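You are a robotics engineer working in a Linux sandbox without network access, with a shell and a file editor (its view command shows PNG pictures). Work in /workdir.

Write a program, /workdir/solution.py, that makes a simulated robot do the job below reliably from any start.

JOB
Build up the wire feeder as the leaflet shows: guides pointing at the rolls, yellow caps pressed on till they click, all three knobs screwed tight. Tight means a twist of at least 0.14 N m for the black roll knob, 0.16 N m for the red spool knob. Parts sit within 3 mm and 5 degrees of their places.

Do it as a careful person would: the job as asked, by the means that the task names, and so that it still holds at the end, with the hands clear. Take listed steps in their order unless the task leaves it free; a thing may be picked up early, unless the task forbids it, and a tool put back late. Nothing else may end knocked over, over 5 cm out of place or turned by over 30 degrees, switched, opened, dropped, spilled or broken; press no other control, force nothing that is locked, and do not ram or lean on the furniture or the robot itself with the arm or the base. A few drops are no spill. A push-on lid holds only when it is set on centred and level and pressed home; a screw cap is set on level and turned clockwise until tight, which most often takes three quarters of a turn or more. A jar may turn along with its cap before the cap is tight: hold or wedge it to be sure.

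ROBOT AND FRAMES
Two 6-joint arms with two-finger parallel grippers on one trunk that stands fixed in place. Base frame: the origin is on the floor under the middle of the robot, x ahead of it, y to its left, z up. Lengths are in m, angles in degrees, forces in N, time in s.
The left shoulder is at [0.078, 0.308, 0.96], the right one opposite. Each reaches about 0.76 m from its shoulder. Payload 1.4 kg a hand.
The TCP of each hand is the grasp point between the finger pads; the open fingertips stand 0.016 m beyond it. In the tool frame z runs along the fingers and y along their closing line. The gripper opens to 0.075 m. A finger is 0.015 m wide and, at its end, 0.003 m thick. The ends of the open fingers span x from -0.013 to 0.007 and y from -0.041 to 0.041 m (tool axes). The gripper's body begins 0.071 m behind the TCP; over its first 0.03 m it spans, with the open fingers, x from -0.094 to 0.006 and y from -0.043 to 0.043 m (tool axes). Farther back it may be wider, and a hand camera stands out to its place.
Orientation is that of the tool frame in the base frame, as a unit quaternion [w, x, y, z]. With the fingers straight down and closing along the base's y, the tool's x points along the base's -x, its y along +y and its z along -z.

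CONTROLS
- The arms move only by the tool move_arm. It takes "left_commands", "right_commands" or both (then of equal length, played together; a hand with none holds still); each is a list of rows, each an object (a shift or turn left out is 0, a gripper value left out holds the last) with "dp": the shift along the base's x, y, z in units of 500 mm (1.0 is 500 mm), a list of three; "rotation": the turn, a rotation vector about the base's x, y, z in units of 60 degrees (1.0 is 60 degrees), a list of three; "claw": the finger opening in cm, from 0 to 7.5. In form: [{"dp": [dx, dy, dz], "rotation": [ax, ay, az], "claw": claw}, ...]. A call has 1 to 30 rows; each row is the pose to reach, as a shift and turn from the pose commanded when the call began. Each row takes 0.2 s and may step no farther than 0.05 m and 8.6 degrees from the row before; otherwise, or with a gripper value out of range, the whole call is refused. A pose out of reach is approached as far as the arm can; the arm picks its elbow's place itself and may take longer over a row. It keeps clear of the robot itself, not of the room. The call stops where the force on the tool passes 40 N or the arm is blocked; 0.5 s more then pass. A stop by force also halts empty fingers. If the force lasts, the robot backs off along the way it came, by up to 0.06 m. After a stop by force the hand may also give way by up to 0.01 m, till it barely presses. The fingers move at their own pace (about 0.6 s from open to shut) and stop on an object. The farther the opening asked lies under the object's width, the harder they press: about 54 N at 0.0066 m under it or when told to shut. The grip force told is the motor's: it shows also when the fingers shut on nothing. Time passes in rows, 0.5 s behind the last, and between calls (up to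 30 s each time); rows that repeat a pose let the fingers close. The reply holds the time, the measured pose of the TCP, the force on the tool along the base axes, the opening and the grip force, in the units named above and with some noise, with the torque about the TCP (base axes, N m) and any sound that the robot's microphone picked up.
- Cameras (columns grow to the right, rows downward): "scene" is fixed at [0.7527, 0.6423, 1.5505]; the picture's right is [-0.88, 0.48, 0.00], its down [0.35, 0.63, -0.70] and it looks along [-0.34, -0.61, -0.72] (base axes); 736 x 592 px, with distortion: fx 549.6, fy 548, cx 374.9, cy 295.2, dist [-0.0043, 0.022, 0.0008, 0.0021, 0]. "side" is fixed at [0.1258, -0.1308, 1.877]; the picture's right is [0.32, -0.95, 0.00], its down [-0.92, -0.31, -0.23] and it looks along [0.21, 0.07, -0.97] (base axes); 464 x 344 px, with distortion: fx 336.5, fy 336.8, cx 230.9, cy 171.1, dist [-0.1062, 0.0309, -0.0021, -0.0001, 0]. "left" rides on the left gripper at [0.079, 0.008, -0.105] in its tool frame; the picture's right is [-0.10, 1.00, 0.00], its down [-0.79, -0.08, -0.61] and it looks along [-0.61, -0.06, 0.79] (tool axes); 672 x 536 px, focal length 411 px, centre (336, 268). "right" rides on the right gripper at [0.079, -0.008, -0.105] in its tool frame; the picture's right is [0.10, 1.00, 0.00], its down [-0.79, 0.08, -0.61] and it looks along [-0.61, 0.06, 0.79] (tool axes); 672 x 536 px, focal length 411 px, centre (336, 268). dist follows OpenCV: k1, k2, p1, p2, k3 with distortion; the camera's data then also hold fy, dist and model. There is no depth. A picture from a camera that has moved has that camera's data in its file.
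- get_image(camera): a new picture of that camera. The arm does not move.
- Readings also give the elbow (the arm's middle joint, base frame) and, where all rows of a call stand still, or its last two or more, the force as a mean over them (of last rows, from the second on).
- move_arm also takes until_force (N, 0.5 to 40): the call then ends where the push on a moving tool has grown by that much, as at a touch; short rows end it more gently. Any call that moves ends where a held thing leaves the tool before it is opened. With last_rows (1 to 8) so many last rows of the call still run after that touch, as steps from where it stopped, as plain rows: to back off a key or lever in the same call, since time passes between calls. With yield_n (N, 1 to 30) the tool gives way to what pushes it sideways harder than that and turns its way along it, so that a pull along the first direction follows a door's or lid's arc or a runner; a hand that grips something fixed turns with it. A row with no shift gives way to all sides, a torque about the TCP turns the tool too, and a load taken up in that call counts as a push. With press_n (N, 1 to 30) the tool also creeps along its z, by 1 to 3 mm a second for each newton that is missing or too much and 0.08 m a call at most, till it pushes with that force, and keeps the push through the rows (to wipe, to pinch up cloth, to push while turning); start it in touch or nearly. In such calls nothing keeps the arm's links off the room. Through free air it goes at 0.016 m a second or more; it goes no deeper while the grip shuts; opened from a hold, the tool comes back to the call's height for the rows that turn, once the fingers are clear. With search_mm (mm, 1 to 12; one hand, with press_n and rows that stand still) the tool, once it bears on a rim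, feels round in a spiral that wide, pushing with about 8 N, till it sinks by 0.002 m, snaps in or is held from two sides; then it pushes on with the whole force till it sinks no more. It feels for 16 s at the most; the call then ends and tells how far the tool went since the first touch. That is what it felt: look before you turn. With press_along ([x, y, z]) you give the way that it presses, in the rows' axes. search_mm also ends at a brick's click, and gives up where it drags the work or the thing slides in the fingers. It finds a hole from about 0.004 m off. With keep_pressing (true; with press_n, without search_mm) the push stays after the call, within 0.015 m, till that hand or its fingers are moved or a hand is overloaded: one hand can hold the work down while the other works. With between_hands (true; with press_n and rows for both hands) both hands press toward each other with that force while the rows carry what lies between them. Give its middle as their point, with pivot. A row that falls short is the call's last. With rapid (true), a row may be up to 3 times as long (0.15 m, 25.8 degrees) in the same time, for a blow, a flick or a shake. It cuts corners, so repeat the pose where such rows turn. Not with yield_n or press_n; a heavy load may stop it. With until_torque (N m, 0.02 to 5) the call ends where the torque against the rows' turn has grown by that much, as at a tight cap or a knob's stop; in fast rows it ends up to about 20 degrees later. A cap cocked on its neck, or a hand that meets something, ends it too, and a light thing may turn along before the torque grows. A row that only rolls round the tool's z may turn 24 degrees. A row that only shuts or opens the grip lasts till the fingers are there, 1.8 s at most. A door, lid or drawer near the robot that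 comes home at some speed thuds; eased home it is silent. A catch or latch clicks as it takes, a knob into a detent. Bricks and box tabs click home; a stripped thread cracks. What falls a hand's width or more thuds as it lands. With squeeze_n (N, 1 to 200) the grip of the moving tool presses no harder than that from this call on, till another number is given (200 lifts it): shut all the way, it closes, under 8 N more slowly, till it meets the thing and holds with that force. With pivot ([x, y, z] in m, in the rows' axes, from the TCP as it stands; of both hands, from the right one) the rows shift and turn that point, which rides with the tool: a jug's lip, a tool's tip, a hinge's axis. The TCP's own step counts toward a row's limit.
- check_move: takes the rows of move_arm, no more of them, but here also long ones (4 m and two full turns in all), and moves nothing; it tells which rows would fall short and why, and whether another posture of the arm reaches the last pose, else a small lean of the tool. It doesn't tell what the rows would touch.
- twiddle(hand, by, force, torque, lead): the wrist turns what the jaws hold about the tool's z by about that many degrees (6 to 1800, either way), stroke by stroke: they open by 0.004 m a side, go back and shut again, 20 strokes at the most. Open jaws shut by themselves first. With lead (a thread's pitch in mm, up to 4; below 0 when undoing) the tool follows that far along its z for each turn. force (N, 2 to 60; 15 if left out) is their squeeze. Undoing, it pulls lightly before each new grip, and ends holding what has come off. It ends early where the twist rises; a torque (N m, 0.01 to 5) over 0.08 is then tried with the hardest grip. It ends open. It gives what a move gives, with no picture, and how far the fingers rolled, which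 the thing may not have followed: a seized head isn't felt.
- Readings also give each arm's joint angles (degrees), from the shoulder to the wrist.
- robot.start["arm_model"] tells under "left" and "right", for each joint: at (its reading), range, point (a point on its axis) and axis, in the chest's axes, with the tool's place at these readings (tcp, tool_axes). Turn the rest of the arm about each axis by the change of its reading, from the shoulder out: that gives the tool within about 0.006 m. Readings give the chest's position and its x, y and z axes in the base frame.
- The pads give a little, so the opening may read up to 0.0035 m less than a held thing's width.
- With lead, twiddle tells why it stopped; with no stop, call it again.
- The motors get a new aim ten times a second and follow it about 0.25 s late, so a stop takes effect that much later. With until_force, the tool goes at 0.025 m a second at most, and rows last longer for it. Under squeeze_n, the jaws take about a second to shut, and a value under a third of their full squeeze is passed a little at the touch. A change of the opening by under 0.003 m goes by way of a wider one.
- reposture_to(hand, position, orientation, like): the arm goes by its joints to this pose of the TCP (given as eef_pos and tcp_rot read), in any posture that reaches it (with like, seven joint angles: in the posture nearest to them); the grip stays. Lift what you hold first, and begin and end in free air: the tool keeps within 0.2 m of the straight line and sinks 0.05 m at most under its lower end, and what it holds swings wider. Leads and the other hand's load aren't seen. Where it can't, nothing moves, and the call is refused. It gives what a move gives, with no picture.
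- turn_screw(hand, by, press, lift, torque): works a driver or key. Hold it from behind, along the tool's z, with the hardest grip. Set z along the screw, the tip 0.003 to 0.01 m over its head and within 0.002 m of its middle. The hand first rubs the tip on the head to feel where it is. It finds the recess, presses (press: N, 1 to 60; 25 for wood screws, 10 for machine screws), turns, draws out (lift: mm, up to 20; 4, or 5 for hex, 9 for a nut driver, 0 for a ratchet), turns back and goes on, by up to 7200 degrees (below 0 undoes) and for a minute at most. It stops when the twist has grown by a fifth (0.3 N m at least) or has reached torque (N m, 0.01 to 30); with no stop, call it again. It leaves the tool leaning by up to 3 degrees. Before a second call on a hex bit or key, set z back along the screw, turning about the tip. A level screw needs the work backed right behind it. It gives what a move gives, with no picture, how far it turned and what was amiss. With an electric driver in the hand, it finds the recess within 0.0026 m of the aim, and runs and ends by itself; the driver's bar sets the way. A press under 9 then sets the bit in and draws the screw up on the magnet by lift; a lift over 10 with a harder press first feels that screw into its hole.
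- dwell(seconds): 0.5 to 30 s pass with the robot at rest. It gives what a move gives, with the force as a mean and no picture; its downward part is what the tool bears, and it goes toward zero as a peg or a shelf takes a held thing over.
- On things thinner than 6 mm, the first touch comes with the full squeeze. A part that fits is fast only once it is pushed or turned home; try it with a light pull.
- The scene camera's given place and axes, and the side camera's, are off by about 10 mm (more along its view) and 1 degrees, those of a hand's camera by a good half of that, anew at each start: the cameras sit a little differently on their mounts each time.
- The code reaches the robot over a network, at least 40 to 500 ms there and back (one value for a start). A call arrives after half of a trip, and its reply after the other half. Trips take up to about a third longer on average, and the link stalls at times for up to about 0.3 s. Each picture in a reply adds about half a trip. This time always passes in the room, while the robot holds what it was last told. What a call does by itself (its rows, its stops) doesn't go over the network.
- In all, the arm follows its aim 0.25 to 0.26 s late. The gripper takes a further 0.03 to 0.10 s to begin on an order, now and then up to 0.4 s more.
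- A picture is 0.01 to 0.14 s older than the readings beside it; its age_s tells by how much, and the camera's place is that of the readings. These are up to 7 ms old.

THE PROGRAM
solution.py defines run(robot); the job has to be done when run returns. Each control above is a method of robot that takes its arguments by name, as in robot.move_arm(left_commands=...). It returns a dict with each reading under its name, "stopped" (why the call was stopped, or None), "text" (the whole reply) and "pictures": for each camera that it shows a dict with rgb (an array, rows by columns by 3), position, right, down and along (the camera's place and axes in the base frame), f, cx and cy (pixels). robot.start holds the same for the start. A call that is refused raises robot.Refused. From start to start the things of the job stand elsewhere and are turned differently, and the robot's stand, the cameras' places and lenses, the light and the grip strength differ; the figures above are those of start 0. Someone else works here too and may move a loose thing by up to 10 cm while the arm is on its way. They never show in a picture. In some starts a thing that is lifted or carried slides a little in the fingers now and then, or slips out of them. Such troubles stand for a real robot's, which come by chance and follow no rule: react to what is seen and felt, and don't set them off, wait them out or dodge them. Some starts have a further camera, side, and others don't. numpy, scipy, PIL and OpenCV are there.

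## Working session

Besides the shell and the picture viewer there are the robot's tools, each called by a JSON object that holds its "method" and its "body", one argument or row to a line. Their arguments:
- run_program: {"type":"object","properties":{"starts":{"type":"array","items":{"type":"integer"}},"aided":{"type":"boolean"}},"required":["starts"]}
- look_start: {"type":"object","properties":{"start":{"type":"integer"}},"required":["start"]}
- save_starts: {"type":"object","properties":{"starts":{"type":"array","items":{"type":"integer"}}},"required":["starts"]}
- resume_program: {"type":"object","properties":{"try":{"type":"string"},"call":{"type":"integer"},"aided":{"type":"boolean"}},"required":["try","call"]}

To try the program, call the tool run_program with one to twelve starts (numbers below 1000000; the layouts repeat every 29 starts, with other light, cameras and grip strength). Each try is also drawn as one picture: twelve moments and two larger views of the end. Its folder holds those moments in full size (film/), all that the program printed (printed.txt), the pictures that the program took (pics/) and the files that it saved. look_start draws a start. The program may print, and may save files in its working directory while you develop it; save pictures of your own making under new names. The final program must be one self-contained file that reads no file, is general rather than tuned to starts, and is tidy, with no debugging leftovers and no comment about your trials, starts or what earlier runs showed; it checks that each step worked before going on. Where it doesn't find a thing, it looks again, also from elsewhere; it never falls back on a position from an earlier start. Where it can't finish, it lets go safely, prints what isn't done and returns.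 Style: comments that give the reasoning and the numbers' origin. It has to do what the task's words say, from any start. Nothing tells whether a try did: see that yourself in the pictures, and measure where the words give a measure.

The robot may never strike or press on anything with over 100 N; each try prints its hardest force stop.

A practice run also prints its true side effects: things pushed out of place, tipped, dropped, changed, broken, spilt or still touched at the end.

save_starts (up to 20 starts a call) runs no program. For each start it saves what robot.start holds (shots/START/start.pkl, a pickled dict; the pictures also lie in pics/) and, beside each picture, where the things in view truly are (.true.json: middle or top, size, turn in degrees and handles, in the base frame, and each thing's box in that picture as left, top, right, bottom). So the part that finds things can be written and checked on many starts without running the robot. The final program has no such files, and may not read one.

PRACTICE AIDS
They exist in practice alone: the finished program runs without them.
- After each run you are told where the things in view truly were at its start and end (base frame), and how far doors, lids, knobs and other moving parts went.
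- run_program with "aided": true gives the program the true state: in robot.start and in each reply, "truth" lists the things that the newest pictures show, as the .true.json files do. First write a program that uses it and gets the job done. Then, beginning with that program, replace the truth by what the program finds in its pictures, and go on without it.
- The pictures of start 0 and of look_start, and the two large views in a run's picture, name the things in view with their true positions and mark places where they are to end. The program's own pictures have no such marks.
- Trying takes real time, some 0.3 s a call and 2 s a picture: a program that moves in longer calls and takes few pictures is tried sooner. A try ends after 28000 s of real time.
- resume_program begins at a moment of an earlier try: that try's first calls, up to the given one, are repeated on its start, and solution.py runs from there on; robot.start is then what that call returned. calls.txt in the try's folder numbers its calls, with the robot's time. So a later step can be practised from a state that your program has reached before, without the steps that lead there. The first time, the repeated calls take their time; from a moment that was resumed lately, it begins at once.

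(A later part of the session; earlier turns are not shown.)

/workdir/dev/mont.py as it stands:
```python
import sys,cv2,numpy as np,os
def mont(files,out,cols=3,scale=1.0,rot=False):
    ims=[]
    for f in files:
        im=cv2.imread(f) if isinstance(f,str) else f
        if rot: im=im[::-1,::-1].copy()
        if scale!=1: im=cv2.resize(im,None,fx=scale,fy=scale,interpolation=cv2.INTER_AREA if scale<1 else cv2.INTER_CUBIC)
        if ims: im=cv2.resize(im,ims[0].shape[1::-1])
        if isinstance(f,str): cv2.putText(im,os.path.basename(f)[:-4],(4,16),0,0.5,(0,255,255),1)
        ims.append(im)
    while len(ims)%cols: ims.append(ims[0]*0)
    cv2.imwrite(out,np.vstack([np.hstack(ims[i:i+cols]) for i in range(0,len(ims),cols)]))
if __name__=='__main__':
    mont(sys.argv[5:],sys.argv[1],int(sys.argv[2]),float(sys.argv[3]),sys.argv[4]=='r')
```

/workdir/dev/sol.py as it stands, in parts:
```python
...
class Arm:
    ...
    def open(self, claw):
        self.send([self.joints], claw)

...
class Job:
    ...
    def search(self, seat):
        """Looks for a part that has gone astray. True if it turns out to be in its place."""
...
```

{"method": "run_program", "body": {
  "starts": [97,53,1003,39,40,34,2003,2005,2021,2023,2024,2029],
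  "aided": true
}}

```text
start 97: the program ran to its end; ended at 2185 s after 1029 calls; force stops 0; side effects: none; picture: runs/027_start97/film.png
truly, at the start (base frame, m): white inlet guide middle [0.22, 0.324, 0.756], turned -84.0 degrees; green middle guide middle [0.18, 0.51, 0.756], turned -179.0 degrees; brass outlet guide middle [0.476, 0.144, 0.756], turned -124.0 degrees; brass pinion middle [0.655, 0.213, 0.75], turned 53.0 degrees; grey drive gear middle [0.218, 0.458, 0.75], turned 77.0 degrees; steel feed roll middle [0.261, 0.588, 0.746], turned 25.0 degrees; red pressure arm middle [0.381, 0.578, 0.752], turned 114.0 degrees; grey drive gear middle [0.498, 0.475, 0.75], turned -153.0 degrees; steel feed roll middle [0.724, 0.256, 0.746], turned -122.0 degrees; red pressure arm middle [0.595, 0.115, 0.752], turned -103.0 degrees; blue wire spool middle [0.205, 0.737, 0.762], turned -155.0 degrees; black roll knob middle [0.098, 0.462, 0.751], turned 17.0 degrees; yellow pivot cap middle [0.066, 0.609, 0.748], turned -132.0 degrees; black roll knob middle [0.681, 0.141, 0.751], turned 29.0 degrees; yellow pivot cap middle [0.525, 0.049, 0.748], turned -86.0 degrees; red spool knob middle [0.726, 0.062, 0.75], turned -115.0 degrees
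truly, at the end (base frame, m): white inlet guide middle [0.401, 0.36, 0.798], turned -44.0 degrees; green middle guide middle [0.455, 0.306, 0.798], turned 135.0 degrees; brass outlet guide middle [0.508, 0.253, 0.798], turned -45.0 degrees; brass pinion middle [0.432, 0.283, 0.792], turned 45.0 degrees; grey drive gear middle [0.469, 0.27, 0.792], turned 29.0 degrees; steel feed roll middle [0.418, 0.321, 0.796], turned -50.0 degrees; red pressure arm middle [0.445, 0.347, 0.794], turned -45.0 degrees; grey drive gear middle [0.418, 0.321, 0.792], turned 160.0 degrees; steel feed roll middle [0.469, 0.27, 0.796], turned -140.0 degrees; red pressure arm middle [0.496, 0.296, 0.794], turned -45.0 degrees; blue wire spool middle [0.362, 0.444, 0.807], turned 165.0 degrees; black roll knob middle [0.47, 0.27, 0.813], turned -1.0 degrees; yellow pivot cap middle [0.49, 0.319, 0.816], turned 135.0 degrees; black roll knob middle [0.419, 0.321, 0.813], turned 44.0 degrees; yellow pivot cap middle [0.439, 0.37, 0.816], turned -41.0 degrees; red spool knob middle [0.363, 0.445, 0.84], turned -75.0 degrees
yellow pivot cap: the part is not found within reach
The wire feeder is built up.
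fitted 16 real 2870 cpu 156

start 53: the program ran to its end; ended at 2538 s after 1199 calls; force stops 0; side effects: none; picture: runs/027_start53/film.png
truly, at the start (base frame, m): white inlet guide middle [0.394, -0.01, 0.756], turned -105.0 degrees; green middle guide middle [0.456, 0.196, 0.756], turned 58.0 degrees; brass outlet guide middle [0.419, -0.404, 0.756], turned 26.0 degrees; brass pinion middle [0.423, -0.321, 0.75], turned -173.0 degrees; grey drive gear middle [0.664, 0.104, 0.75], turned -92.0 degrees; steel feed roll middle [0.559, 0.264, 0.746], turned -135.0 degrees; red pressure arm middle [0.392, 0.285, 0.752], turned 97.0 degrees; grey drive gear middle [0.669, -0.548, 0.75], turned 61.0 degrees; steel feed roll middle [0.494, -0.362, 0.746], turned 140.0 degrees; red pressure arm middle [0.619, -0.331, 0.752], turned 37.0 degrees; blue wire spool middle [0.738, 0.267, 0.762], turned -120.0 degrees; black roll knob middle [0.495, 0.318, 0.751], turned 141.0 degrees; yellow pivot cap middle [0.399, 0.353, 0.748], turned 77.0 degrees; black roll knob middle [0.588, -0.437, 0.751], turned 9.0 degrees; yellow pivot cap middle [0.456, -0.459, 0.748], turned 33.0 degrees; red spool knob middle [0.727, -0.369, 0.75], turned -72.0 degrees
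truly, at the end (base frame, m): white inlet guide middle [0.538, -0.079, 0.798], turned -90.0 degrees; green middle guide middle [0.538, -0.155, 0.798], turned 90.0 degrees; brass outlet guide middle [0.538, -0.231, 0.798], turned -88.0 degrees; brass pinion middle [0.505, -0.155, 0.792], turned 180.0 degrees; grey drive gear middle [0.523, -0.119, 0.792], turned -156.0 degrees; steel feed roll middle [0.523, -0.191, 0.796], turned 119.0 degrees; red pressure arm middle [0.56, -0.118, 0.794], turned -90.0 degrees; grey drive gear middle [0.523, -0.191, 0.792], turned 111.0 degrees; steel feed roll middle [0.523, -0.118, 0.796], turned 157.0 degrees; red pressure arm middle [0.56, -0.191, 0.794], turned -90.0 degrees; blue wire spool middle [0.571, 0.008, 0.807], turned 180.0 degrees; black roll knob middle [0.523, -0.191, 0.813], turned 80.0 degrees; yellow pivot cap middle [0.572, -0.171, 0.816], turned 2.0 degrees; black roll knob middle [0.523, -0.119, 0.813], turned 37.0 degrees; yellow pivot cap middle [0.572, -0.099, 0.816], turned 78.0 degrees; red spool knob middle [0.571, 0.008, 0.84], turned -15.0 degrees
red pressure arm: the part has left the fingers
The wire feeder is built up.
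fitted 16 real 3331 cpu 215

start 1003: the program ran to its end; ended at 2172 s after 1055 calls; force stops 0; side effects: none; picture: runs/027_start1003/film.png
truly, at the start (base frame, m): white inlet guide middle [0.383, -0.002, 0.756], turned -98.0 degrees; green middle guide middle [0.385, 0.118, 0.756], turned -71.0 degrees; brass outlet guide middle [0.413, -0.335, 0.756], turned -144.0 degrees; brass pinion middle [0.493, -0.314, 0.75], turned 67.0 degrees; grey drive gear middle [0.672, -0.081, 0.75], turned 28.0 degrees; steel feed roll middle [0.433, 0.183, 0.746], turned 48.0 degrees; red pressure arm middle [0.477, 0.42, 0.752], turned -134.0 degrees; grey drive gear middle [0.668, -0.437, 0.75], turned -139.0 degrees; steel feed roll middle [0.484, -0.388, 0.746], turned 105.0 degrees; red pressure arm middle [0.377, -0.247, 0.752], turned -25.0 degrees; blue wire spool middle [0.539, 0.197, 0.762], turned 78.0 degrees; black roll knob middle [0.412, 0.307, 0.751], turned -69.0 degrees; yellow pivot cap middle [0.364, 0.189, 0.748], turned 43.0 degrees; black roll knob middle [0.455, -0.527, 0.751], turned 89.0 degrees; yellow pivot cap middle [0.536, -0.522, 0.748], turned -166.0 degrees; red spool knob middle [0.424, -0.422, 0.75], turned 58.0 degrees
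truly, at the end (base frame, m): white inlet guide middle [0.488, -0.079, 0.798], turned -90.0 degrees; green middle guide middle [0.488, -0.155, 0.798], turned -90.0 degrees; brass outlet guide middle [0.488, -0.231, 0.798], turned -91.0 degrees; brass pinion middle [0.455, -0.155, 0.792], turned 90.0 degrees; grey drive gear middle [0.473, -0.191, 0.792], turned 32.0 degrees; steel feed roll middle [0.474, -0.191, 0.796], turned 15.0 degrees; red pressure arm middle [0.51, -0.19, 0.794], turned -90.0 degrees; grey drive gear middle [0.473, -0.119, 0.792], turned -109.0 degrees; steel feed roll middle [0.473, -0.119, 0.796], turned 120.0 degrees; red pressure arm middle [0.511, -0.119, 0.794], turned -89.0 degrees; blue wire spool middle [0.521, 0.008, 0.807], turned 72.0 degrees; black roll knob middle [0.473, -0.191, 0.813], turned -73.0 degrees; yellow pivot cap middle [0.522, -0.171, 0.816], turned 0.0 degrees; black roll knob middle [0.473, -0.119, 0.813], turned 164.0 degrees; yellow pivot cap middle [0.522, -0.099, 0.816], turned -120.0 degrees; red spool knob middle [0.521, 0.008, 0.84], turned 120.0 degrees
grey drive gear: the part is not found within reach
black roll knob: the part has shifted too far in the fingers
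The wire feeder is built up.
fitted 16 real 2843 cpu 152

start 39: the program ran to its end; ended at 1968 s after 1009 calls; force stops 0; side effects: none; picture: runs/027_start39/film.png
truly, at the start (base frame, m): green middle guide middle [0.18, 0.51, 0.756], turned -179.0 degrees; brass outlet guide middle [0.476, 0.144, 0.756], turned -124.0 degrees; brass pinion middle [0.655, 0.213, 0.75], turned 53.0 degrees; grey drive gear middle [0.218, 0.458, 0.75], turned 77.0 degrees; steel feed roll middle [0.261, 0.588, 0.746], turned 25.0 degrees; red pressure arm middle [0.381, 0.578, 0.752], turned 114.0 degrees; grey drive gear middle [0.498, 0.475, 0.75], turned -153.0 degrees; steel feed roll middle [0.724, 0.256, 0.746], turned -122.0 degrees; red pressure arm middle [0.595, 0.115, 0.752], turned -103.0 degrees; blue wire spool middle [0.205, 0.737, 0.762], turned -155.0 degrees; black roll knob middle [0.098, 0.462, 0.751], turned 17.0 degrees; yellow pivot cap middle [0.066, 0.609, 0.748], turned -132.0 degrees; black roll knob middle [0.681, 0.141, 0.751], turned 29.0 degrees; yellow pivot cap middle [0.525, 0.049, 0.748], turned -86.0 degrees; red spool knob middle [0.726, 0.062, 0.75], turned -115.0 degrees
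truly, at the end (base frame, m): white inlet guide middle [0.401, 0.36, 0.798], turned -45.0 degrees; green middle guide middle [0.455, 0.307, 0.798], turned 135.0 degrees; brass outlet guide middle [0.508, 0.253, 0.798], turned -45.0 degrees; brass pinion middle [0.432, 0.283, 0.792], turned 45.0 degrees; grey drive gear middle [0.469, 0.27, 0.792], turned 37.0 degrees; steel feed roll middle [0.418, 0.321, 0.796], turned -51.0 degrees; red pressure arm middle [0.445, 0.348, 0.794], turned -45.0 degrees; grey drive gear middle [0.418, 0.321, 0.792], turned 162.0 degrees; steel feed roll middle [0.469, 0.27, 0.796], turned -129.0 degrees; red pressure arm middle [0.496, 0.296, 0.794], turned -45.0 degrees; blue wire spool middle [0.362, 0.445, 0.807], turned -179.0 degrees; black roll knob middle [0.47, 0.27, 0.813], turned -75.0 degrees; yellow pivot cap middle [0.439, 0.37, 0.816], turned 149.0 degrees; black roll knob middle [0.419, 0.321, 0.813], turned 28.0 degrees; yellow pivot cap middle [0.49, 0.319, 0.816], turned -59.0 degrees; red spool knob middle [0.363, 0.445, 0.84], turned -45.0 degrees
brass outlet guide: the part has left the fingers
The wire feeder is built up.
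fitted 16 real 2535 cpu 164

start 40: the program ran to its end; ended at 2015 s after 968 calls; force stops 0; side effects: none; picture: runs/027_start40/film.png
truly, at the start (base frame, m): white inlet guide middle [0.335, 0.216, 0.756], turned 38.0 degrees; green middle guide middle [0.475, 0.333, 0.756], turned 84.0 degrees; brass outlet guide middle [0.351, -0.146, 0.756], turned 126.0 degrees; brass pinion middle [0.334, -0.034, 0.75], turned 176.0 degrees; grey drive gear middle [0.292, 0.128, 0.75], turned 51.0 degrees; steel feed roll middle [0.425, 0.312, 0.746], turned -73.0 degrees; red pressure arm middle [0.554, 0.304, 0.752], turned 61.0 degrees; grey drive gear middle [0.595, -0.027, 0.75], turned 129.0 degrees; steel feed roll middle [0.387, -0.327, 0.746], turned 48.0 degrees; red pressure arm middle [0.345, -0.236, 0.752], turned 48.0 degrees; blue wire spool middle [0.586, 0.48, 0.762], turned 125.0 degrees; black roll knob middle [0.361, 0.417, 0.751], turned 28.0 degrees; yellow pivot cap middle [0.412, 0.457, 0.748], turned -173.0 degrees; black roll knob middle [0.462, -0.274, 0.751], turned 57.0 degrees; yellow pivot cap middle [0.313, -0.38, 0.748], turned 175.0 degrees; red spool knob middle [0.552, -0.309, 0.75], turned -164.0 degrees
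truly, at the end (base frame, m): white inlet guide middle [0.438, 0.071, 0.798], turned -90.0 degrees; green middle guide middle [0.438, -0.005, 0.798], turned 90.0 degrees; brass outlet guide middle [0.438, -0.081, 0.798], turned -90.0 degrees; brass pinion middle [0.405, -0.005, 0.792], turned -180.0 degrees; grey drive gear middle [0.423, 0.031, 0.792], turned 20.0 degrees; steel feed roll middle [0.422, 0.031, 0.796], turned -135.0 degrees; red pressure arm middle [0.46, 0.031, 0.794], turned -90.0 degrees; grey drive gear middle [0.423, -0.041, 0.792], turned 130.0 degrees; steel feed roll middle [0.423, -0.041, 0.796], turned 64.0 degrees; red pressure arm middle [0.46, -0.041, 0.794], turned -89.0 degrees; blue wire spool middle [0.471, 0.159, 0.807], turned 76.0 degrees; black roll knob middle [0.423, 0.031, 0.813], turned -33.0 degrees; yellow pivot cap middle [0.472, 0.051, 0.816], turned 127.0 degrees; black roll knob middle [0.423, -0.041, 0.813], turned 103.0 degrees; yellow pivot cap middle [0.472, -0.021, 0.816], turned -114.0 degrees; red spool knob middle [0.471, 0.158, 0.84], turned -45.0 degrees
The wire feeder is built up.
fitted 16 real 2512 cpu 148

start 34: the program ran to its end; ended at 2203 s after 1004 calls; force stops 0; side effects: none; picture: runs/027_start34/film.png
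truly, at the start (base frame, m): white inlet guide middle [0.344, 0.208, 0.756], turned 14.0 degrees; green middle guide middle [0.492, 0.242, 0.756], turned -64.0 degrees; brass outlet guide middle [0.547, -0.286, 0.756], turned 9.0 degrees; brass pinion middle [0.652, -0.179, 0.75], turned 73.0 degrees; grey drive gear middle [0.518, 0.437, 0.75], turned 73.0 degrees; steel feed roll middle [0.43, 0.164, 0.746], turned 83.0 degrees; red pressure arm middle [0.352, -0.048, 0.752], turned -6.0 degrees; grey drive gear middle [0.361, -0.188, 0.75], turned 155.0 degrees; steel feed roll middle [0.418, -0.36, 0.746], turned 161.0 degrees; red pressure arm middle [0.485, -0.472, 0.752], turned -179.0 degrees; blue wire spool middle [0.677, 0.407, 0.762], turned -85.0 degrees; black roll knob middle [0.449, 0.332, 0.751], turned -158.0 degrees; yellow pivot cap middle [0.367, 0.275, 0.748], turned -118.0 degrees; black roll knob middle [0.56, -0.342, 0.751], turned 64.0 degrees; yellow pivot cap middle [0.511, -0.401, 0.748], turned 51.0 degrees; red spool knob middle [0.619, -0.307, 0.75], turned 43.0 degrees
truly, at the end (base frame, m): white inlet guide middle [0.489, -0.029, 0.798], turned -90.0 degrees; green middle guide middle [0.488, -0.105, 0.798], turned -90.0 degrees; brass outlet guide middle [0.489, -0.18, 0.798], turned -90.0 degrees; brass pinion middle [0.455, -0.105, 0.792], turned 90.0 degrees; grey drive gear middle [0.473, -0.141, 0.792], turned 29.0 degrees; steel feed roll middle [0.473, -0.141, 0.796], turned 33.0 degrees; red pressure arm middle [0.51, -0.069, 0.794], turned -90.0 degrees; grey drive gear middle [0.473, -0.069, 0.792], turned 124.0 degrees; steel feed roll middle [0.473, -0.069, 0.796], turned 169.0 degrees; red pressure arm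 middle [0.51, -0.141, 0.794], turned -90.0 degrees; blue wire spool middle [0.521, 0.058, 0.807], turned -120.0 degrees; black roll knob middle [0.473, -0.141, 0.813], turned 160.0 degrees; yellow pivot cap middle [0.522, -0.121, 0.816], turned -177.0 degrees; black roll knob middle [0.473, -0.069, 0.813], turned 109.0 degrees; yellow pivot cap middle [0.522, -0.049, 0.816], turned 93.0 degrees; red spool knob middle [0.521, 0.058, 0.84], turned 105.0 degrees
The wire feeder is built up.
fitted 16 real 2885 cpu 175

start 2003: the program ran to its end; ended at 2337 s after 1059 calls; force stops 0; side effects: none; picture: runs/027_start2003/film.png
truly, at the start (base frame, m): white inlet guide middle [0.443, 0.234, 0.756], turned 142.0 degrees; green middle guide middle [0.524, 0.344, 0.756], turned -161.0 degrees; brass outlet guide middle [0.462, -0.302, 0.756], turned 48.0 degrees; brass pinion middle [0.52, -0.366, 0.75], turned 170.0 degrees; grey drive gear middle [0.416, 0.473, 0.75], turned -139.0 degrees; steel feed roll middle [0.642, 0.385, 0.746], turned 18.0 degrees; red pressure arm middle [0.693, 0.307, 0.752], turned 96.0 degrees; grey drive gear middle [0.427, -0.239, 0.75], turned 115.0 degrees; steel feed roll middle [0.538, -0.275, 0.746], turned 143.0 degrees; red pressure arm middle [0.41, -0.125, 0.752], turned 166.0 degrees; blue wire spool middle [0.754, 0.466, 0.762], turned 127.0 degrees; black roll knob middle [0.579, 0.431, 0.751], turned -73.0 degrees; yellow pivot cap middle [0.427, 0.382, 0.748], turned -82.0 degrees; black roll knob middle [0.431, -0.413, 0.751], turned -58.0 degrees; yellow pivot cap middle [0.429, -0.352, 0.748], turned 5.0 degrees; red spool knob middle [0.699, -0.334, 0.75], turned -124.0 degrees
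truly, at the end (base frame, m): white inlet guide middle [0.538, 0.072, 0.798], turned -90.0 degrees; green middle guide middle [0.539, -0.005, 0.798], turned -91.0 degrees; brass outlet guide middle [0.539, -0.081, 0.798], turned -89.0 degrees; brass pinion middle [0.505, -0.005, 0.792], turned -180.0 degrees; grey drive gear middle [0.523, 0.031, 0.792], turned -175.0 degrees; steel feed roll middle [0.523, -0.041, 0.796], turned -12.0 degrees; red pressure arm middle [0.561, -0.041, 0.794], turned -90.0 degrees; grey drive gear middle [0.523, -0.041, 0.792], turned 121.0 degrees; steel feed roll middle [0.522, 0.031, 0.796], turned 156.0 degrees; red pressure arm middle [0.561, 0.031, 0.794], turned -90.0 degrees; blue wire spool middle [0.571, 0.158, 0.807], turned 90.0 degrees; black roll knob middle [0.523, 0.031, 0.813], turned -104.0 degrees; yellow pivot cap middle [0.572, 0.051, 0.816], turned -129.0 degrees; black roll knob middle [0.523, -0.041, 0.813], turned 1.0 degrees; yellow pivot cap middle [0.572, -0.021, 0.816], turned 36.0 degrees; red spool knob middle [0.571, 0.158, 0.84], turned -15.0 degrees
The wire feeder is built up.
fitted 16 real 2813 cpu 144

start 2005: the program ran to its end; ended at 2247 s after 1063 calls; force stops 0; side effects: none; picture: runs/027_start2005/film.png
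truly, at the start (base frame, m): white inlet guide middle [0.476, 0.266, 0.756], turned -168.0 degrees; green middle guide middle [0.441, 0.318, 0.756], turned 123.0 degrees; brass outlet guide middle [0.405, -0.15, 0.756], turned 70.0 degrees; brass pinion middle [0.481, -0.227, 0.75], turned -66.0 degrees; grey drive gear middle [0.421, 0.052, 0.75], turned 10.0 degrees; steel feed roll middle [0.456, 0.38, 0.746], turned 159.0 degrees; red pressure arm middle [0.653, 0.145, 0.752], turned -89.0 degrees; grey drive gear middle [0.456, -0.413, 0.75], turned -95.0 degrees; steel feed roll middle [0.517, -0.29, 0.746], turned -103.0 degrees; red pressure arm middle [0.744, -0.461, 0.752], turned 97.0 degrees; blue wire spool middle [0.699, 0.294, 0.762], turned 168.0 degrees; black roll knob middle [0.573, 0.479, 0.751], turned -136.0 degrees; yellow pivot cap middle [0.457, 0.492, 0.748], turned 126.0 degrees; black roll knob middle [0.662, -0.428, 0.751], turned -176.0 degrees; yellow pivot cap middle [0.52, -0.396, 0.748], turned -155.0 degrees; red spool knob middle [0.578, -0.382, 0.75], turned 18.0 degrees
truly, at the end (base frame, m): white inlet guide middle [0.539, 0.022, 0.798], turned -90.0 degrees; green middle guide middle [0.539, -0.055, 0.798], turned 92.0 degrees; brass outlet guide middle [0.539, -0.131, 0.798], turned -89.0 degrees; brass pinion middle [0.505, -0.055, 0.792], turned -90.0 degrees; grey drive gear middle [0.523, -0.019, 0.792], turned -22.0 degrees; steel feed roll middle [0.523, -0.091, 0.796], turned 116.0 degrees; red pressure arm middle [0.56, -0.019, 0.794], turned -90.0 degrees; grey drive gear middle [0.523, -0.091, 0.792], turned -68.0 degrees; steel feed roll middle [0.523, -0.019, 0.796], turned -88.0 degrees; red pressure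 arm middle [0.56, -0.091, 0.794], turned -90.0 degrees; blue wire spool middle [0.571, 0.108, 0.807], turned 120.0 degrees; black roll knob middle [0.523, -0.019, 0.813], turned -179.0 degrees; yellow pivot cap middle [0.572, 0.001, 0.816], turned 65.0 degrees; black roll knob middle [0.523, -0.091, 0.813], turned -137.0 degrees; yellow pivot cap middle [0.572, -0.071, 0.816], turned -108.0 degrees; red spool knob middle [0.571, 0.108, 0.84], turned 120.0 degrees
blue wire spool: the part is not seen in the hand
The wire feeder is built up.
fitted 16 real 2819 cpu 138

start 2021: the program ran to its end; ended at 2323 s after 1083 calls; force stops 0; side effects: none; picture: runs/027_start2021/film.png
truly, at the start (base frame, m): white inlet guide middle [0.423, 0.122, 0.756], turned -60.0 degrees; green middle guide middle [0.477, 0.221, 0.756], turned -176.0 degrees; brass outlet guide middle [0.429, -0.169, 0.756], turned 69.0 degrees; brass pinion middle [0.436, -0.357, 0.75], turned -151.0 degrees; grey drive gear middle [0.602, 0.474, 0.75], turned 85.0 degrees; steel feed roll middle [0.521, 0.292, 0.746], turned -122.0 degrees; red pressure arm middle [0.729, 0.229, 0.752], turned -37.0 degrees; grey drive gear middle [0.625, -0.244, 0.75], turned 147.0 degrees; steel feed roll middle [0.52, -0.36, 0.746], turned 133.0 degrees; red pressure arm middle [0.486, -0.28, 0.752], turned 22.0 degrees; blue wire spool middle [0.626, 0.348, 0.762], turned 110.0 degrees; black roll knob middle [0.414, 0.341, 0.751], turned -104.0 degrees; yellow pivot cap middle [0.502, 0.374, 0.748], turned 107.0 degrees; black roll knob middle [0.58, -0.455, 0.751], turned 105.0 degrees; yellow pivot cap middle [0.478, -0.415, 0.748], turned -41.0 degrees; red spool knob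 middle [0.659, -0.419, 0.75], turned -27.0 degrees
truly, at the end (base frame, m): white inlet guide middle [0.539, 0.021, 0.798], turned -90.0 degrees; green middle guide middle [0.539, -0.055, 0.798], turned -91.0 degrees; brass outlet guide middle [0.538, -0.131, 0.798], turned -89.0 degrees; brass pinion middle [0.505, -0.055, 0.792], turned -90.0 degrees; grey drive gear middle [0.523, -0.019, 0.792], turned 45.0 degrees; steel feed roll middle [0.523, -0.092, 0.796], turned -137.0 degrees; red pressure arm middle [0.561, -0.091, 0.794], turned -90.0 degrees; grey drive gear middle [0.523, -0.091, 0.792], turned 163.0 degrees; steel feed roll middle [0.523, -0.019, 0.796], turned 163.0 degrees; red pressure arm middle [0.561, -0.019, 0.794], turned -90.0 degrees; blue wire spool middle [0.571, 0.108, 0.807], turned 75.0 degrees; black roll knob middle [0.523, -0.091, 0.813], turned -149.0 degrees; yellow pivot cap middle [0.572, 0.001, 0.816], turned 62.0 degrees; black roll knob middle [0.523, -0.019, 0.813], turned 165.0 degrees; yellow pivot cap middle [0.572, -0.071, 0.816], turned 6.0 degrees; red spool knob middle [0.571, 0.108, 0.84], turned 45.0 degrees
The wire feeder is built up.
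fitted 16 real 2858 cpu 133

start 2023: the program ran to its end; ended at 1969 s after 974 calls; force stops 0; side effects: none; picture: runs/027_start2023/film.png
truly, at the start (base frame, m): white inlet guide middle [0.373, 0.273, 0.756], turned -9.0 degrees; green middle guide middle [0.433, 0.347, 0.756], turned -132.0 degrees; brass outlet guide middle [0.354, -0.12, 0.756], turned -97.0 degrees; brass pinion middle [0.576, -0.173, 0.75], turned -100.0 degrees; grey drive gear middle [0.384, 0.209, 0.75], turned 80.0 degrees; steel feed roll middle [0.488, 0.387, 0.746], turned -124.0 degrees; red pressure arm middle [0.561, 0.376, 0.752], turned 48.0 degrees; grey drive gear middle [0.367, 0.038, 0.75], turned -19.0 degrees; steel feed roll middle [0.426, -0.259, 0.746], turned 146.0 degrees; red pressure arm middle [0.622, 0.081, 0.752], turned -43.0 degrees; blue wire spool middle [0.795, 0.379, 0.762], turned -129.0 degrees; black roll knob middle [0.49, 0.502, 0.751], turned -101.0 degrees; yellow pivot cap middle [0.403, 0.454, 0.748], turned 36.0 degrees; black roll knob middle [0.367, -0.399, 0.751], turned 108.0 degrees; yellow pivot cap middle [0.401, -0.207, 0.748], turned -158.0 degrees; red spool knob middle [0.504, -0.396, 0.75], turned 29.0 degrees
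truly, at the end (base frame, m): white inlet guide middle [0.489, 0.071, 0.798], turned -91.0 degrees; green middle guide middle [0.488, -0.005, 0.798], turned -91.0 degrees; brass outlet guide middle [0.488, -0.081, 0.798], turned -90.0 degrees; brass pinion middle [0.455, -0.005, 0.792], turned -90.0 degrees; grey drive gear middle [0.473, -0.041, 0.792], turned 59.0 degrees; steel feed roll middle [0.473, 0.031, 0.796], turned 162.0 degrees; red pressure arm middle [0.51, 0.031, 0.794], turned -90.0 degrees; grey drive gear middle [0.473, 0.031, 0.792], turned -2.0 degrees; steel feed roll middle [0.472, -0.041, 0.796], turned 148.0 degrees; red pressure arm middle [0.51, -0.041, 0.794], turned -90.0 degrees; blue wire spool middle [0.521, 0.158, 0.807], turned -150.0 degrees; black roll knob middle [0.473, 0.031, 0.813], turned -163.0 degrees; yellow pivot cap middle [0.522, 0.051, 0.816], turned -25.0 degrees; black roll knob middle [0.473, -0.041, 0.813], turned -179.0 degrees; yellow pivot cap middle [0.522, -0.021, 0.816], turned -142.0 degrees; red spool knob middle [0.521, 0.158, 0.84], turned 135.0 degrees
blue wire spool: the part is not found within reach
The wire feeder is built up.
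fitted 16 real 2522 cpu 151

start 2024: the program ran to its end; ended at 2896 s after 1118 calls; force stops 0; side effects: none; picture: runs/027_start2024/film.png
truly, at the start (base frame, m): white inlet guide middle [0.413, 0.043, 0.756], turned 106.0 degrees; green middle guide middle [0.47, 0.161, 0.756], turned 157.0 degrees; brass outlet guide middle [0.5, -0.378, 0.756], turned -16.0 degrees; brass pinion middle [0.429, -0.401, 0.75], turned -75.0 degrees; grey drive gear middle [0.684, 0.211, 0.75], turned -96.0 degrees; steel feed roll middle [0.608, 0.173, 0.746], turned 88.0 degrees; red pressure arm middle [0.398, 0.4, 0.752], turned -77.0 degrees; grey drive gear middle [0.416, -0.02, 0.75], turned 30.0 degrees; steel feed roll middle [0.577, -0.428, 0.746], turned 36.0 degrees; red pressure arm middle [0.425, -0.284, 0.752], turned 119.0 degrees; blue wire spool middle [0.679, 0.331, 0.762], turned -82.0 degrees; black roll knob middle [0.487, 0.28, 0.751], turned -4.0 degrees; yellow pivot cap middle [0.428, 0.107, 0.748], turned 153.0 degrees; black roll knob middle [0.496, -0.511, 0.751], turned 126.0 degrees; yellow pivot cap middle [0.409, -0.599, 0.748], turned 119.0 degrees; red spool knob middle [0.569, -0.491, 0.75], turned 25.0 degrees
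truly, at the end (base frame, m): white inlet guide middle [0.538, -0.079, 0.798], turned -90.0 degrees; green middle guide middle [0.539, -0.155, 0.798], turned 89.0 degrees; brass outlet guide middle [0.538, -0.231, 0.798], turned -90.0 degrees; brass pinion middle [0.505, -0.155, 0.792], turned -90.0 degrees; grey drive gear middle [0.523, -0.191, 0.792], turned -140.0 degrees; steel feed roll middle [0.523, -0.191, 0.796], turned 15.0 degrees; red pressure arm middle [0.56, -0.191, 0.794], turned -90.0 degrees; grey drive gear middle [0.523, -0.119, 0.792], turned -21.0 degrees; steel feed roll middle [0.523, -0.119, 0.796], turned 64.0 degrees; red pressure arm middle [0.56, -0.119, 0.794], turned -90.0 degrees; blue wire spool middle [0.571, 0.008, 0.807], turned -134.0 degrees; black roll knob middle [0.523, -0.191, 0.813], turned -69.0 degrees; yellow pivot cap middle [0.572, -0.171, 0.816], turned 121.0 degrees; black roll knob middle [0.523, -0.119, 0.813], turned -158.0 degrees; yellow pivot cap middle [0.572, -0.099, 0.816], turned 178.0 degrees; red spool knob middle [0.571, 0.008, 0.84], turned 90.0 degrees
white inlet guide: the part does not find its seat
blue wire spool: the part is not seen in the hand
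The wire feeder is built up.
fitted 16 real 3459 cpu 188

start 2029: the program ran to its end; ended at 2162 s after 1032 calls; force stops 0; side effects: none; picture: runs/027_start2029/film.png
truly, at the start (base frame, m): white inlet guide middle [0.428, 0.388, 0.756], turned -32.0 degrees; green middle guide middle [0.414, 0.443, 0.756], turned 118.0 degrees; brass outlet guide middle [0.525, -0.172, 0.756], turned 82.0 degrees; brass pinion middle [0.448, 0.163, 0.75], turned -87.0 degrees; grey drive gear middle [0.423, 0.289, 0.75], turned 23.0 degrees; steel feed roll middle [0.475, 0.447, 0.746], turned 174.0 degrees; red pressure arm middle [0.416, 0.546, 0.752], turned 160.0 degrees; grey drive gear middle [0.486, -0.235, 0.75], turned -106.0 degrees; steel feed roll middle [0.589, -0.205, 0.746], turned 54.0 degrees; red pressure arm middle [0.414, -0.059, 0.752], turned -122.0 degrees; blue wire spool middle [0.658, 0.473, 0.762], turned -103.0 degrees; black roll knob middle [0.526, 0.494, 0.751], turned -79.0 degrees; yellow pivot cap middle [0.523, 0.602, 0.748], turned -106.0 degrees; black roll knob middle [0.502, -0.423, 0.751], turned 113.0 degrees; yellow pivot cap middle [0.511, -0.318, 0.748], turned -163.0 degrees; red spool knob middle [0.652, -0.252, 0.75], turned -103.0 degrees
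truly, at the end (base frame, m): white inlet guide middle [0.538, 0.121, 0.798], turned -90.0 degrees; green middle guide middle [0.538, 0.045, 0.798], turned 90.0 degrees; brass outlet guide middle [0.538, -0.031, 0.798], turned -90.0 degrees; brass pinion middle [0.505, 0.045, 0.792], turned -90.0 degrees; grey drive gear middle [0.523, 0.081, 0.792], turned 6.0 degrees; steel feed roll middle [0.523, 0.081, 0.796], turned 130.0 degrees; red pressure arm middle [0.561, 0.009, 0.794], turned -90.0 degrees; grey drive gear middle [0.523, 0.009, 0.792], turned -82.0 degrees; steel feed roll middle [0.522, 0.009, 0.796], turned 72.0 degrees; red pressure arm middle [0.561, 0.081, 0.794], turned -90.0 degrees; blue wire spool middle [0.571, 0.208, 0.807], turned -105.0 degrees; black roll knob middle [0.523, 0.081, 0.813], turned -114.0 degrees; yellow pivot cap middle [0.572, 0.101, 0.816], turned -153.0 degrees; black roll knob middle [0.523, 0.009, 0.813], turned 172.0 degrees; yellow pivot cap middle [0.572, 0.029, 0.816], turned -136.0 degrees; red spool knob middle [0.571, 0.208, 0.84], turned -30.0 degrees
The wire feeder is built up.
fitted 16 real 2647 cpu 132
```

```bash
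cd /workdir/runs; for s in 2005 2024; do echo == $s; grep -n -B14 -A22 'not seen in the hand' 027_start$s/out.txt | cut -c1-210; done
```

```text
== 2005
398-1626s c802 p97 on seat white inlet guide 0.66 117 [0.0 0.1 0.7 -0.5 0.1 1.6]
399-1626s c802 p97 align 0.91 373 [0.1 0.1 0.1]
400-1626s c802 p97 on seat green middle guide 0.74 221 [0.4 -0.1 0.3 -0.9 -0.6 2.7]
401-1626s c802 p97 align 0.91 375 [0.0 0.0 0.0]
402-1626s c802 p97 on seat brass outlet guide 0.66 211 [-0.2 -0.6 4.8 -13.6 0.6 1.2]
403-1633s c806 p98 align 0.71 305 [0.4 -0.0 -0.9]
404-1633s c806 p98 on seat brass outlet guide 0.70 256 [0.2 -0.2 0.5 -1.1 0.1 0.8]
405-1633s c806 p98 move blue wire spool left 4.62 H 45 61.20 [698.4 296.8 761.5] [571.4 108.8 784.8]
406-1652s c814 p99 tracked 0.87
407-1652s c814 p99 close 0 0.87 [2.2 -0.0 2.9 -0.3 -0.1 1.1]
408-1652s c814 p99 settle [0.7 0.9 -0.7 0.5 0.5 0.7] True
409-1655s c815 p99 settle [-0.9 1.2 -0.4 0.1 0.1 -0.2] False
410-1656s c816 p99 shut 60.40 61.20 [0.1 0.5 -0.4 0.1 0.2 -0.4]
411-1670s c823 p100 held 0.26 [-0.3 -0.1 0.1 0.2 -0.1 -0.4]
412:blue wire spool: the part is not seen in the hand
413-1699s c832 p101 tracked 0.84
414-1699s c832 p101 close 0 0.84 [1.9 -1.5 -0.0 0.5 -0.2 -0.8]
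415-1699s c832 p101 move blue wire spool left 2.03 H 25 61.20 [471.9 261.4 762.3] [571.4 108.8 784.8]
416-1705s c836 p102 close 0 0.62 [-0.2 -1.1 -0.0 -0.1 0.0 0.5]
417-1705s c836 p102 settle [-0.7 -0.2 0.3 0.1 -0.1 0.8] True
418-1709s c837 p102 settle [0.1 0.2 -1.3 0.1 0.0 0.1] False
419-1710s c838 p102 shut 60.20 61.20 [0.8 1.0 -1.1 -0.1 0.1 -0.2]
420-1721s c844 p103 held 0.87 [-0.1 -0.5 -0.1 0.1 -0.0 -1.3]
421-1721s c844 p103 align 0.90 164 [-1.5 -0.5 -1.7]
422-1721s c844 p103 over [-3.5 0.5 -7.0 1.0 0.0 -1.1] F [9.1 -3.5 -1.9] tz 0.01 lead [-0.4 -3.7 0.6 -2.2 0.6 -0.8] true z62 y119 t1
423-1723s c846 p104 held 0.88 [0.0 -0.0 -0.0 -0.0 -0.0 -0.1]
424-1723s c846 p104 align 0.95 172 [0.5 -0.5 0.6]
425-1723s c846 p104 over [4.9 -0.6 3.3 -0.7 0.5 -0.0] F [3.9 -1.4 -3.7] tz -0.09 lead [-0.4 -3.2 -0.7 -1.8 1.0 0.8] true z73 y121 t1
426-1725s c848 p105 held 0.87 [-0.0 0.0 0.0 -0.0 0.0 0.1]
427-1725s c848 p105 align 0.93 160 [-0.1 0.4 -0.2]
428-1725s c848 p105 over [-1.9 0.5 -5.0 0.6 0.2 0.0] F [7.0 -2.0 -1.7] tz 0.05 lead [-0.4 -3.3 0.0 -1.6 0.9 -0.8] true z65 y120 t1
429-1730s c850 p105 peck [-1.4 -0.8 -8.2 1.1 0.3 -0.2] F [-4.2 2.1 -1.6] tz 0.00 lead [0.0 0.9 -0.8 -0.1 -0.0 0.0] true z39 y120 t1 [0.0 0.0]
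430-1737s c851 p105 slide [-0.9 -0.6 -0.2 0.3 0.2 -0.1] F [0.0 -0.2 2.5] tz -0.02 lead [0.0 0.5 1.0 -2.4 0.8 -0.1] true z3 y120 t1
431-1742s c855 p106 align 0.51 349 [0.8 0.9 0.8]
432-1742s c855 p106 on seat blue wire spool 0.87 694 [1.1 -1.0 -0.9 -0.0 -0.0 89.6]
433-1742s c855 p106 done blue wire spool ([0.571, 0.108, 0.807], 120.0, 0)
434-1742s c855 p106 move red spool knob right 4.52 A 52 35.00 [578.4 -383.0 749.2] [418.2 -69.1 739.8]
== 2024
429-2198s c880 p107 align 0.93 398 [0.1 0.6 0.1]
430-2198s c880 p107 on seat white inlet guide 0.77 209 [-0.2 -0.4 -0.4 -0.4 -0.3 1.1]
431-2198s c880 p107 align 0.93 398 [-0.1 -0.0 -0.1]
432-2198s c880 p107 on seat green middle guide 0.65 250 [0.3 -0.0 0.2 0.6 0.1 -0.3]
433-2198s c880 p107 align 0.93 398 [-0.0 -0.0 -0.0]
434-2198s c880 p107 on seat brass outlet guide 0.67 235 [0.0 0.3 0.0 -0.8 0.3 -0.0]
435-2198s c880 p107 move blue wire spool left 3.74 H 40 61.20 [678.5 332.2 759.8] [571.8 7.6 783.7]
436-2219s c887 p108 close 0 0.58 [3.2 0.5 2.6 -0.7 -2.0 -12.0]
437-2219s c887 p108 settle [-2.3 -1.0 2.0 -7.3 2.4 -9.7] True
438-2222s c888 p108 settle [0.4 -2.3 -0.4 -0.1 0.3 0.1] True
439-2225s c889 p108 settle [-1.5 -2.3 -1.8 0.1 0.0 0.2] False
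440-2227s c890 p108 settle [2.0 0.8 -0.1 -0.9 0.5 0.2] False
441-2229s c891 p108 shut 59.80 61.20 [1.8 1.1 -0.0 -0.9 0.4 0.2]
442-2246s c898 p109 held 0.30 [-0.5 -1.4 0.4 -0.3 2.2 5.6]
443:blue wire spool: the part is not seen in the hand
444-2282s c907 p110 close 0 0.65 [5.2 -0.2 -0.8 0.4 -0.1 12.2]
445-2282s c907 p110 move blue wire spool left 3.06 H 35 61.20 [569.3 173.7 760.4] [571.8 7.6 783.7]
446-2289s c911 p111 tracked 0.87
447-2289s c911 p111 close 0 0.87 [-0.1 -0.9 0.7 -0.1 -0.1 -0.3]
448-2289s c911 p111 settle [-0.4 2.1 0.3 -0.1 0.0 -0.4] True
449-2293s c912 p111 settle [0.0 0.8 -0.7 -0.0 0.1 0.0] False
450-2295s c913 p111 shut 60.80 61.20 [0.7 -0.1 0.1 0.1 0.1 0.1]
451-2310s c920 p112 held 0.90 [-0.2 -0.0 -0.4 0.0 0.0 -0.5]
452-2310s c920 p112 align 0.86 176 [-1.3 0.3 -0.3]
453-2310s c920 p112 over [-6.2 -0.7 -4.2 1.2 0.3 -0.1] F [8.0 -3.4 -1.5] tz -0.10 lead [-0.3 -3.2 0.2 -2.9 0.6 0.3] true z64 y-135 t1
454-2314s c922 p113 held 0.90 [-0.0 -0.0 0.0 0.0 0.0 0.0]
455-2314s c922 p113 align 0.89 175 [0.8 0.2 0.2]
456-2314s c922 p113 over [0.5 -0.6 -2.1 0.2 0.3 -0.3] F [-5.3 4.0 -3.8] tz -0.05 lead [-0.3 0.3 -1.4 -2.2 0.8 0.3] true z68 y-135 t0
457-2320s c924 p113 peck [-1.9 1.3 -1.1 0.4 0.2 0.2] F [-0.6 0.3 0.7] tz 0.01 lead [-0.1 1.8 -1.2 -0.8 -0.2 0.0] true z46 y-134 t0 [0.0 0.0]
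458-2323s c925 p113 peck [-1.2 0.9 -10.3 0.6 0.1 -0.0] F [-2.1 1.2 -0.2] tz -0.05 lead [0.1 0.8 -1.2 -0.5 0.2 -0.0] true z36 y-134 t0 [2.1 2.4]
459-2328s c926 p113 slide [0.3 0.9 1.0 0.1 0.2 0.4] F [2.4 -2.3 3.9] tz 0.03 lead [-0.0 0.6 0.9 -2.7 0.4 0.0] true z3 y-134 t0
460-2335s c930 p114 align 0.60 358 [-0.4 -0.6 0.4]
461-2335s c930 p114 on seat blue wire spool 0.87 564 [-0.7 0.5 -0.5 -0.1 0.1 75.4]
462-2335s c930 p114 done blue wire spool ([0.571, 0.008, 0.807], -134.0, 0)
463-2335s c930 p114 move red spool knob right 2.62 H 35 35.00 [566.5 -493.7 749.3] [571.8 7.6 828.7]
464-2358s c937 p115 close 0 0.77 [1.5 -0.7 1.1 -0.0 0.1 0.4]
465-2358s c937 p115 settle [2.0 -1.0 -1.4 0.2 0.3 0.5] True
```

```bash
cd /workdir/runs; grep -n -B8 -A14 'shifted too far' 027_start1003/out.txt | cut -c1-200; echo; python - <<'E'
import glob,re,collections,numpy as np
for run in ('025','027'):
    d=collections.defaultdict(list)
    for f in glob.glob(f'/workdir/runs/{run}_*/out.txt'):
        k=None
        for l in open(f):
            m=re.search(r' move (.*?) (left|right) ',l)
            if m:k=m.group(1)
            m=re.search(r' held ([\d.]+)',l)
            if m:d[k].append(float(m.group(1)))
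    print(run)
    for k,v in d.items():print('  ',k,len(v),np.sort(v)[:6],np.median(v))
E
```

```text
254-1045s c540 p83 close 0 0.71 [-0.3 0.2 1.3 -0.0 0.0 0.3]
255-1045s c540 p83 settle [0.9 2.8 -0.1 -0.6 0.2 -0.3] True
256-1048s c541 p83 settle [1.7 -0.7 -0.1 0.4 0.3 -0.3] True
257-1050s c542 p83 settle [1.4 1.2 1.3 -0.2 0.3 0.1] False
258-1051s c543 p83 shut 24.60 26.00 [1.1 1.1 1.8 -0.1 0.3 0.3]
259-1061s c549 p84 held 0.69 [1.3 0.0 15.8 47.6 1.9 2.0]
260-1061s c549 p84 align 0.90 382 [0.2 0.7 -0.1]
261-1061s c549 p84 over [-2.2 0.9 14.1 -41.2 8.1 2.9] F [-0.8 0.4 1.0] tz -0.03 lead [-0.5 1.4 0.4 -0.8 0.7 0.6] true z38 y-158 t0
262:black roll knob: the part has shifted too far in the fingers
263-1085s c559 p85 tracked 0.23
264-1093s c564 p86 close 1 0.79 [0.3 -13.7 1.3 0.2 0.2 0.2]
265-1101s c568 p86 move black roll knob right 0.58 H 0 26.00 [379.0 -67.8 751.7] [475.0 -190.1 801.7]
266-1111s c573 p87 close 0 0.79 [-1.0 -0.5 0.2 0.0 -0.3 -0.1]
267-1111s c573 p87 settle [-0.3 1.3 0.0 -0.6 0.3 -0.1] True
268-1115s c574 p87 settle [1.1 1.0 -0.6 -0.2 0.2 0.1] False
269-1116s c575 p87 shut 24.80 26.00 [0.9 1.5 0.2 -0.1 0.2 0.0]
270-1126s c581 p88 held 0.62 [0.5 0.4 -1.1 -0.4 0.1 -0.1]
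271-1126s c581 p88 align 0.94 320 [0.5 -0.0 0.3]
272-1126s c581 p88 over [1.0 0.3 -0.4 0.2 0.1 0.1] F [5.7 1.4 0.1] tz -0.04 lead [0.3 -1.9 0.7 -0.8 0.5 0.6] true z39 y-73 t0
273-1128s c582 p88 peck [-0.9 -1.5 -1.9 1.4 0.4 0.0] F [-2.2 0.6 4.2] tz 0.06 lead [0.1 2.0 0.2 -0.2 0.1 -0.1] true z28 y-73 t0 [-0.0 0.0]
274-1131s c583 p88 peck [-2.6 3.5 1.0 1.4 -0.7 0.1] F [-5.9 -1.6 4.2] tz 0.00 lead [-0.1 2.7 -0.3 0.1 0.1 0.0] true z31 y-73 t1 [-2.6 1.9]
275-1131s c584 p89 held 0.62 [0.2 0.1 -0.2 -0.1 -0.1 0.1]
276-1131s c584 p89 align 0.95 359 [0.4 -0.0 0.5]

025
   white inlet guide 25 [0.68 0.7  0.7  0.72 0.74 0.78] 0.85
   green middle guide 24 [0.65 0.67 0.72 0.78 0.79 0.83] 0.87
   brass outlet guide 18 [0.68 0.68 0.69 0.73 0.75 0.75] 0.78
   brass pinion 24 [0.63 0.78 0.79 0.79 0.79 0.79] 0.825
   grey drive gear 47 [0.69 0.7  0.7  0.72 0.72 0.72] 0.79
   steel feed roll 31 [0.65 0.7  0.72 0.75 0.75 0.76] 0.8
   black roll knob 56 [0.53 0.54 0.54 0.58 0.59 0.61] 0.69
   red pressure arm 64 [0.78 0.81 0.82 0.82 0.82 0.83] 0.875
   yellow pivot cap 29 [0.61 0.66 0.67 0.68 0.68 0.69] 0.72
   blue wire spool 21 [0.84 0.87 0.88 0.88 0.88 0.88] 0.89
   red spool knob 33 [0.65 0.67 0.68 0.68 0.69 0.69] 0.8
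027
   white inlet guide 28 [0.62 0.66 0.66 0.76 0.76 0.77] 0.8
   green middle guide 20 [0.68 0.72 0.72 0.8  0.81 0.85] 0.87
   brass outlet guide 19 [0.65 0.65 0.68 0.7  0.72 0.72] 0.77
   brass pinion 24 [0.61 0.67 0.7  0.75 0.76 0.79] 0.83
   grey drive gear 53 [0.67 0.67 0.68 0.69 0.69 0.7 ] 0.77
   steel feed roll 33 [0.65 0.72 0.74 0.75 0.75 0.76] 0.8
   black roll knob 48 [0.56 0.58 0.59 0.61 0.61 0.61] 0.695
   red pressure arm 65 [0.72 0.74 0.74 0.74 0.74 0.76] 0.87
   yellow pivot cap 30 [0.61 0.62 0.65 0.65 0.66 0.67] 0.715
   blue wire spool 26 [0.26 0.3  0.49 0.51 0.53 0.59] 0.875
   red spool knob 32 [0.72 0.72 0.73 0.76 0.77 0.79] 0.83
```

```bash
cd /workdir/dev; cat pics.py; cat rl.py; python pics.py 027 2005:100 2024:109 1003:84 1003:88
```

```text
from rl import *
from mont import mont
import sys
n=int(sys.argv[1]);ims=[]
K={k.name:k for k in KINDS};load=lru_cache(None)(load)
for a in sys.argv[2:]:
    if ':' in a: st,a=a.split(':')
    k=int(a);L,P=load(n,st);e=P[k];p=getpic(e)
    im=draw(p,[(K[x['part']].shape,inv(p.T)@x['P']) for x in e['notes'] if x['tag']=='seen'],z=1,gamma=.85);cv2.putText(im,f'{st}:{k}',(4,26),0,.9,(0,255,255),2);ims.append(im)
mont(ims,'/workdir/v/p.png',min(3,len(ims)),0.75 if len(ims)>2 else 1)
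import pickle,glob,cv2,numpy as np,os
from sol import *
np.set_printoptions(precision=2,suppress=True,linewidth=220)
U=np.array([1e3]*3+[1/DEG]*3)
def rdir(n,start='*'): return glob.glob(f'/workdir/runs/{int(n):03d}_start{start}')[0]
def load(n,start='*'):
    d=rdir(n,start);L=pickle.load(open(d+'/log.pkl','rb'))
    fs=sorted([f for f in glob.glob(d+'/pics/*.png') if not f.split('/')[-1].startswith('000_')],key=lambda f:int(f.split('/')[-1].split('_')[0]))
    P=[]
    for i,e in enumerate(L):
        if e['kind']=='get_image':
            e['file']=fs[len(P)];P.append(e);e['i']=i
            if L[i+1].get('tag')=='look': e.update({k:v for k,v in L[i+1].items() if k not in('kind','tag')})
            e['notes']=[]
            for x in L[i+2:]:
                if x['kind']!='note':break
                e['notes'].append(x)
    return L,P
@lru_cache(None)
def _bal(f): return white_balance(cv2.GaussianBlur(cv2.imread(f)[:,:,::-1].astype(np.float32),(0,0),.7))
def bal(f): return _bal(os.path.dirname(f)+'/000_'+f.split('_')[-1])
def getpic(e):
    d=dict(list(e['o']['pictures'].values())[0]);d['rgb']=cv2.imread(e['file'])[:,:,::-1];p=Picture(d,bal(e['file']));p.T0=p.T
    if 'T' in e: p.T=e['T'];p.in_front=[(finger_shape(e['opening']),inv(e['mount']))]
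    return p
def draw(pic,items,box=None,z=2,gamma=0.75):
    x0,y0,x1,y1=box or (0,0,pic.rgb.shape[1],pic.rgb.shape[0])
    im=cv2.warpAffine((255*(pic.rgb[:,:,::-1]/255.)**gamma).astype(np.uint8),np.array([[z,0,-x0*z],[0,z,-y0*z]],float),(int((x1-x0)*z),int((y1-y0)*z)),flags=cv2.INTER_CUBIC)
    for sh,T in items:
        for p in (edge_points(pic,sh,T)[1]-[x0,y0])*z: cv2.circle(im,tuple(np.round(p).astype(int).tolist()),1 if z>2.5 else 0,(255,0,255),-1)
    return im
def crop(pic,sh,T,size=300,pad=6,items=None,text=None):
    uv=pic.pixels(apply(T,np.vstack([s[2] for s in sh.solids])));c=(uv.max(0)+uv.min(0))/2;r=np.ptp(uv,axis=0).max()/2+pad
    im=cv2.resize(draw(pic,[(sh,T)] if items is None else items,(c[0]-r,c[1]-r,c[0]+r,c[1]+r),size/(2*r)),(size,size))
    if text: cv2.putText(im,text,(3,14),0,.45,(0,255,255),1)
    return im
```

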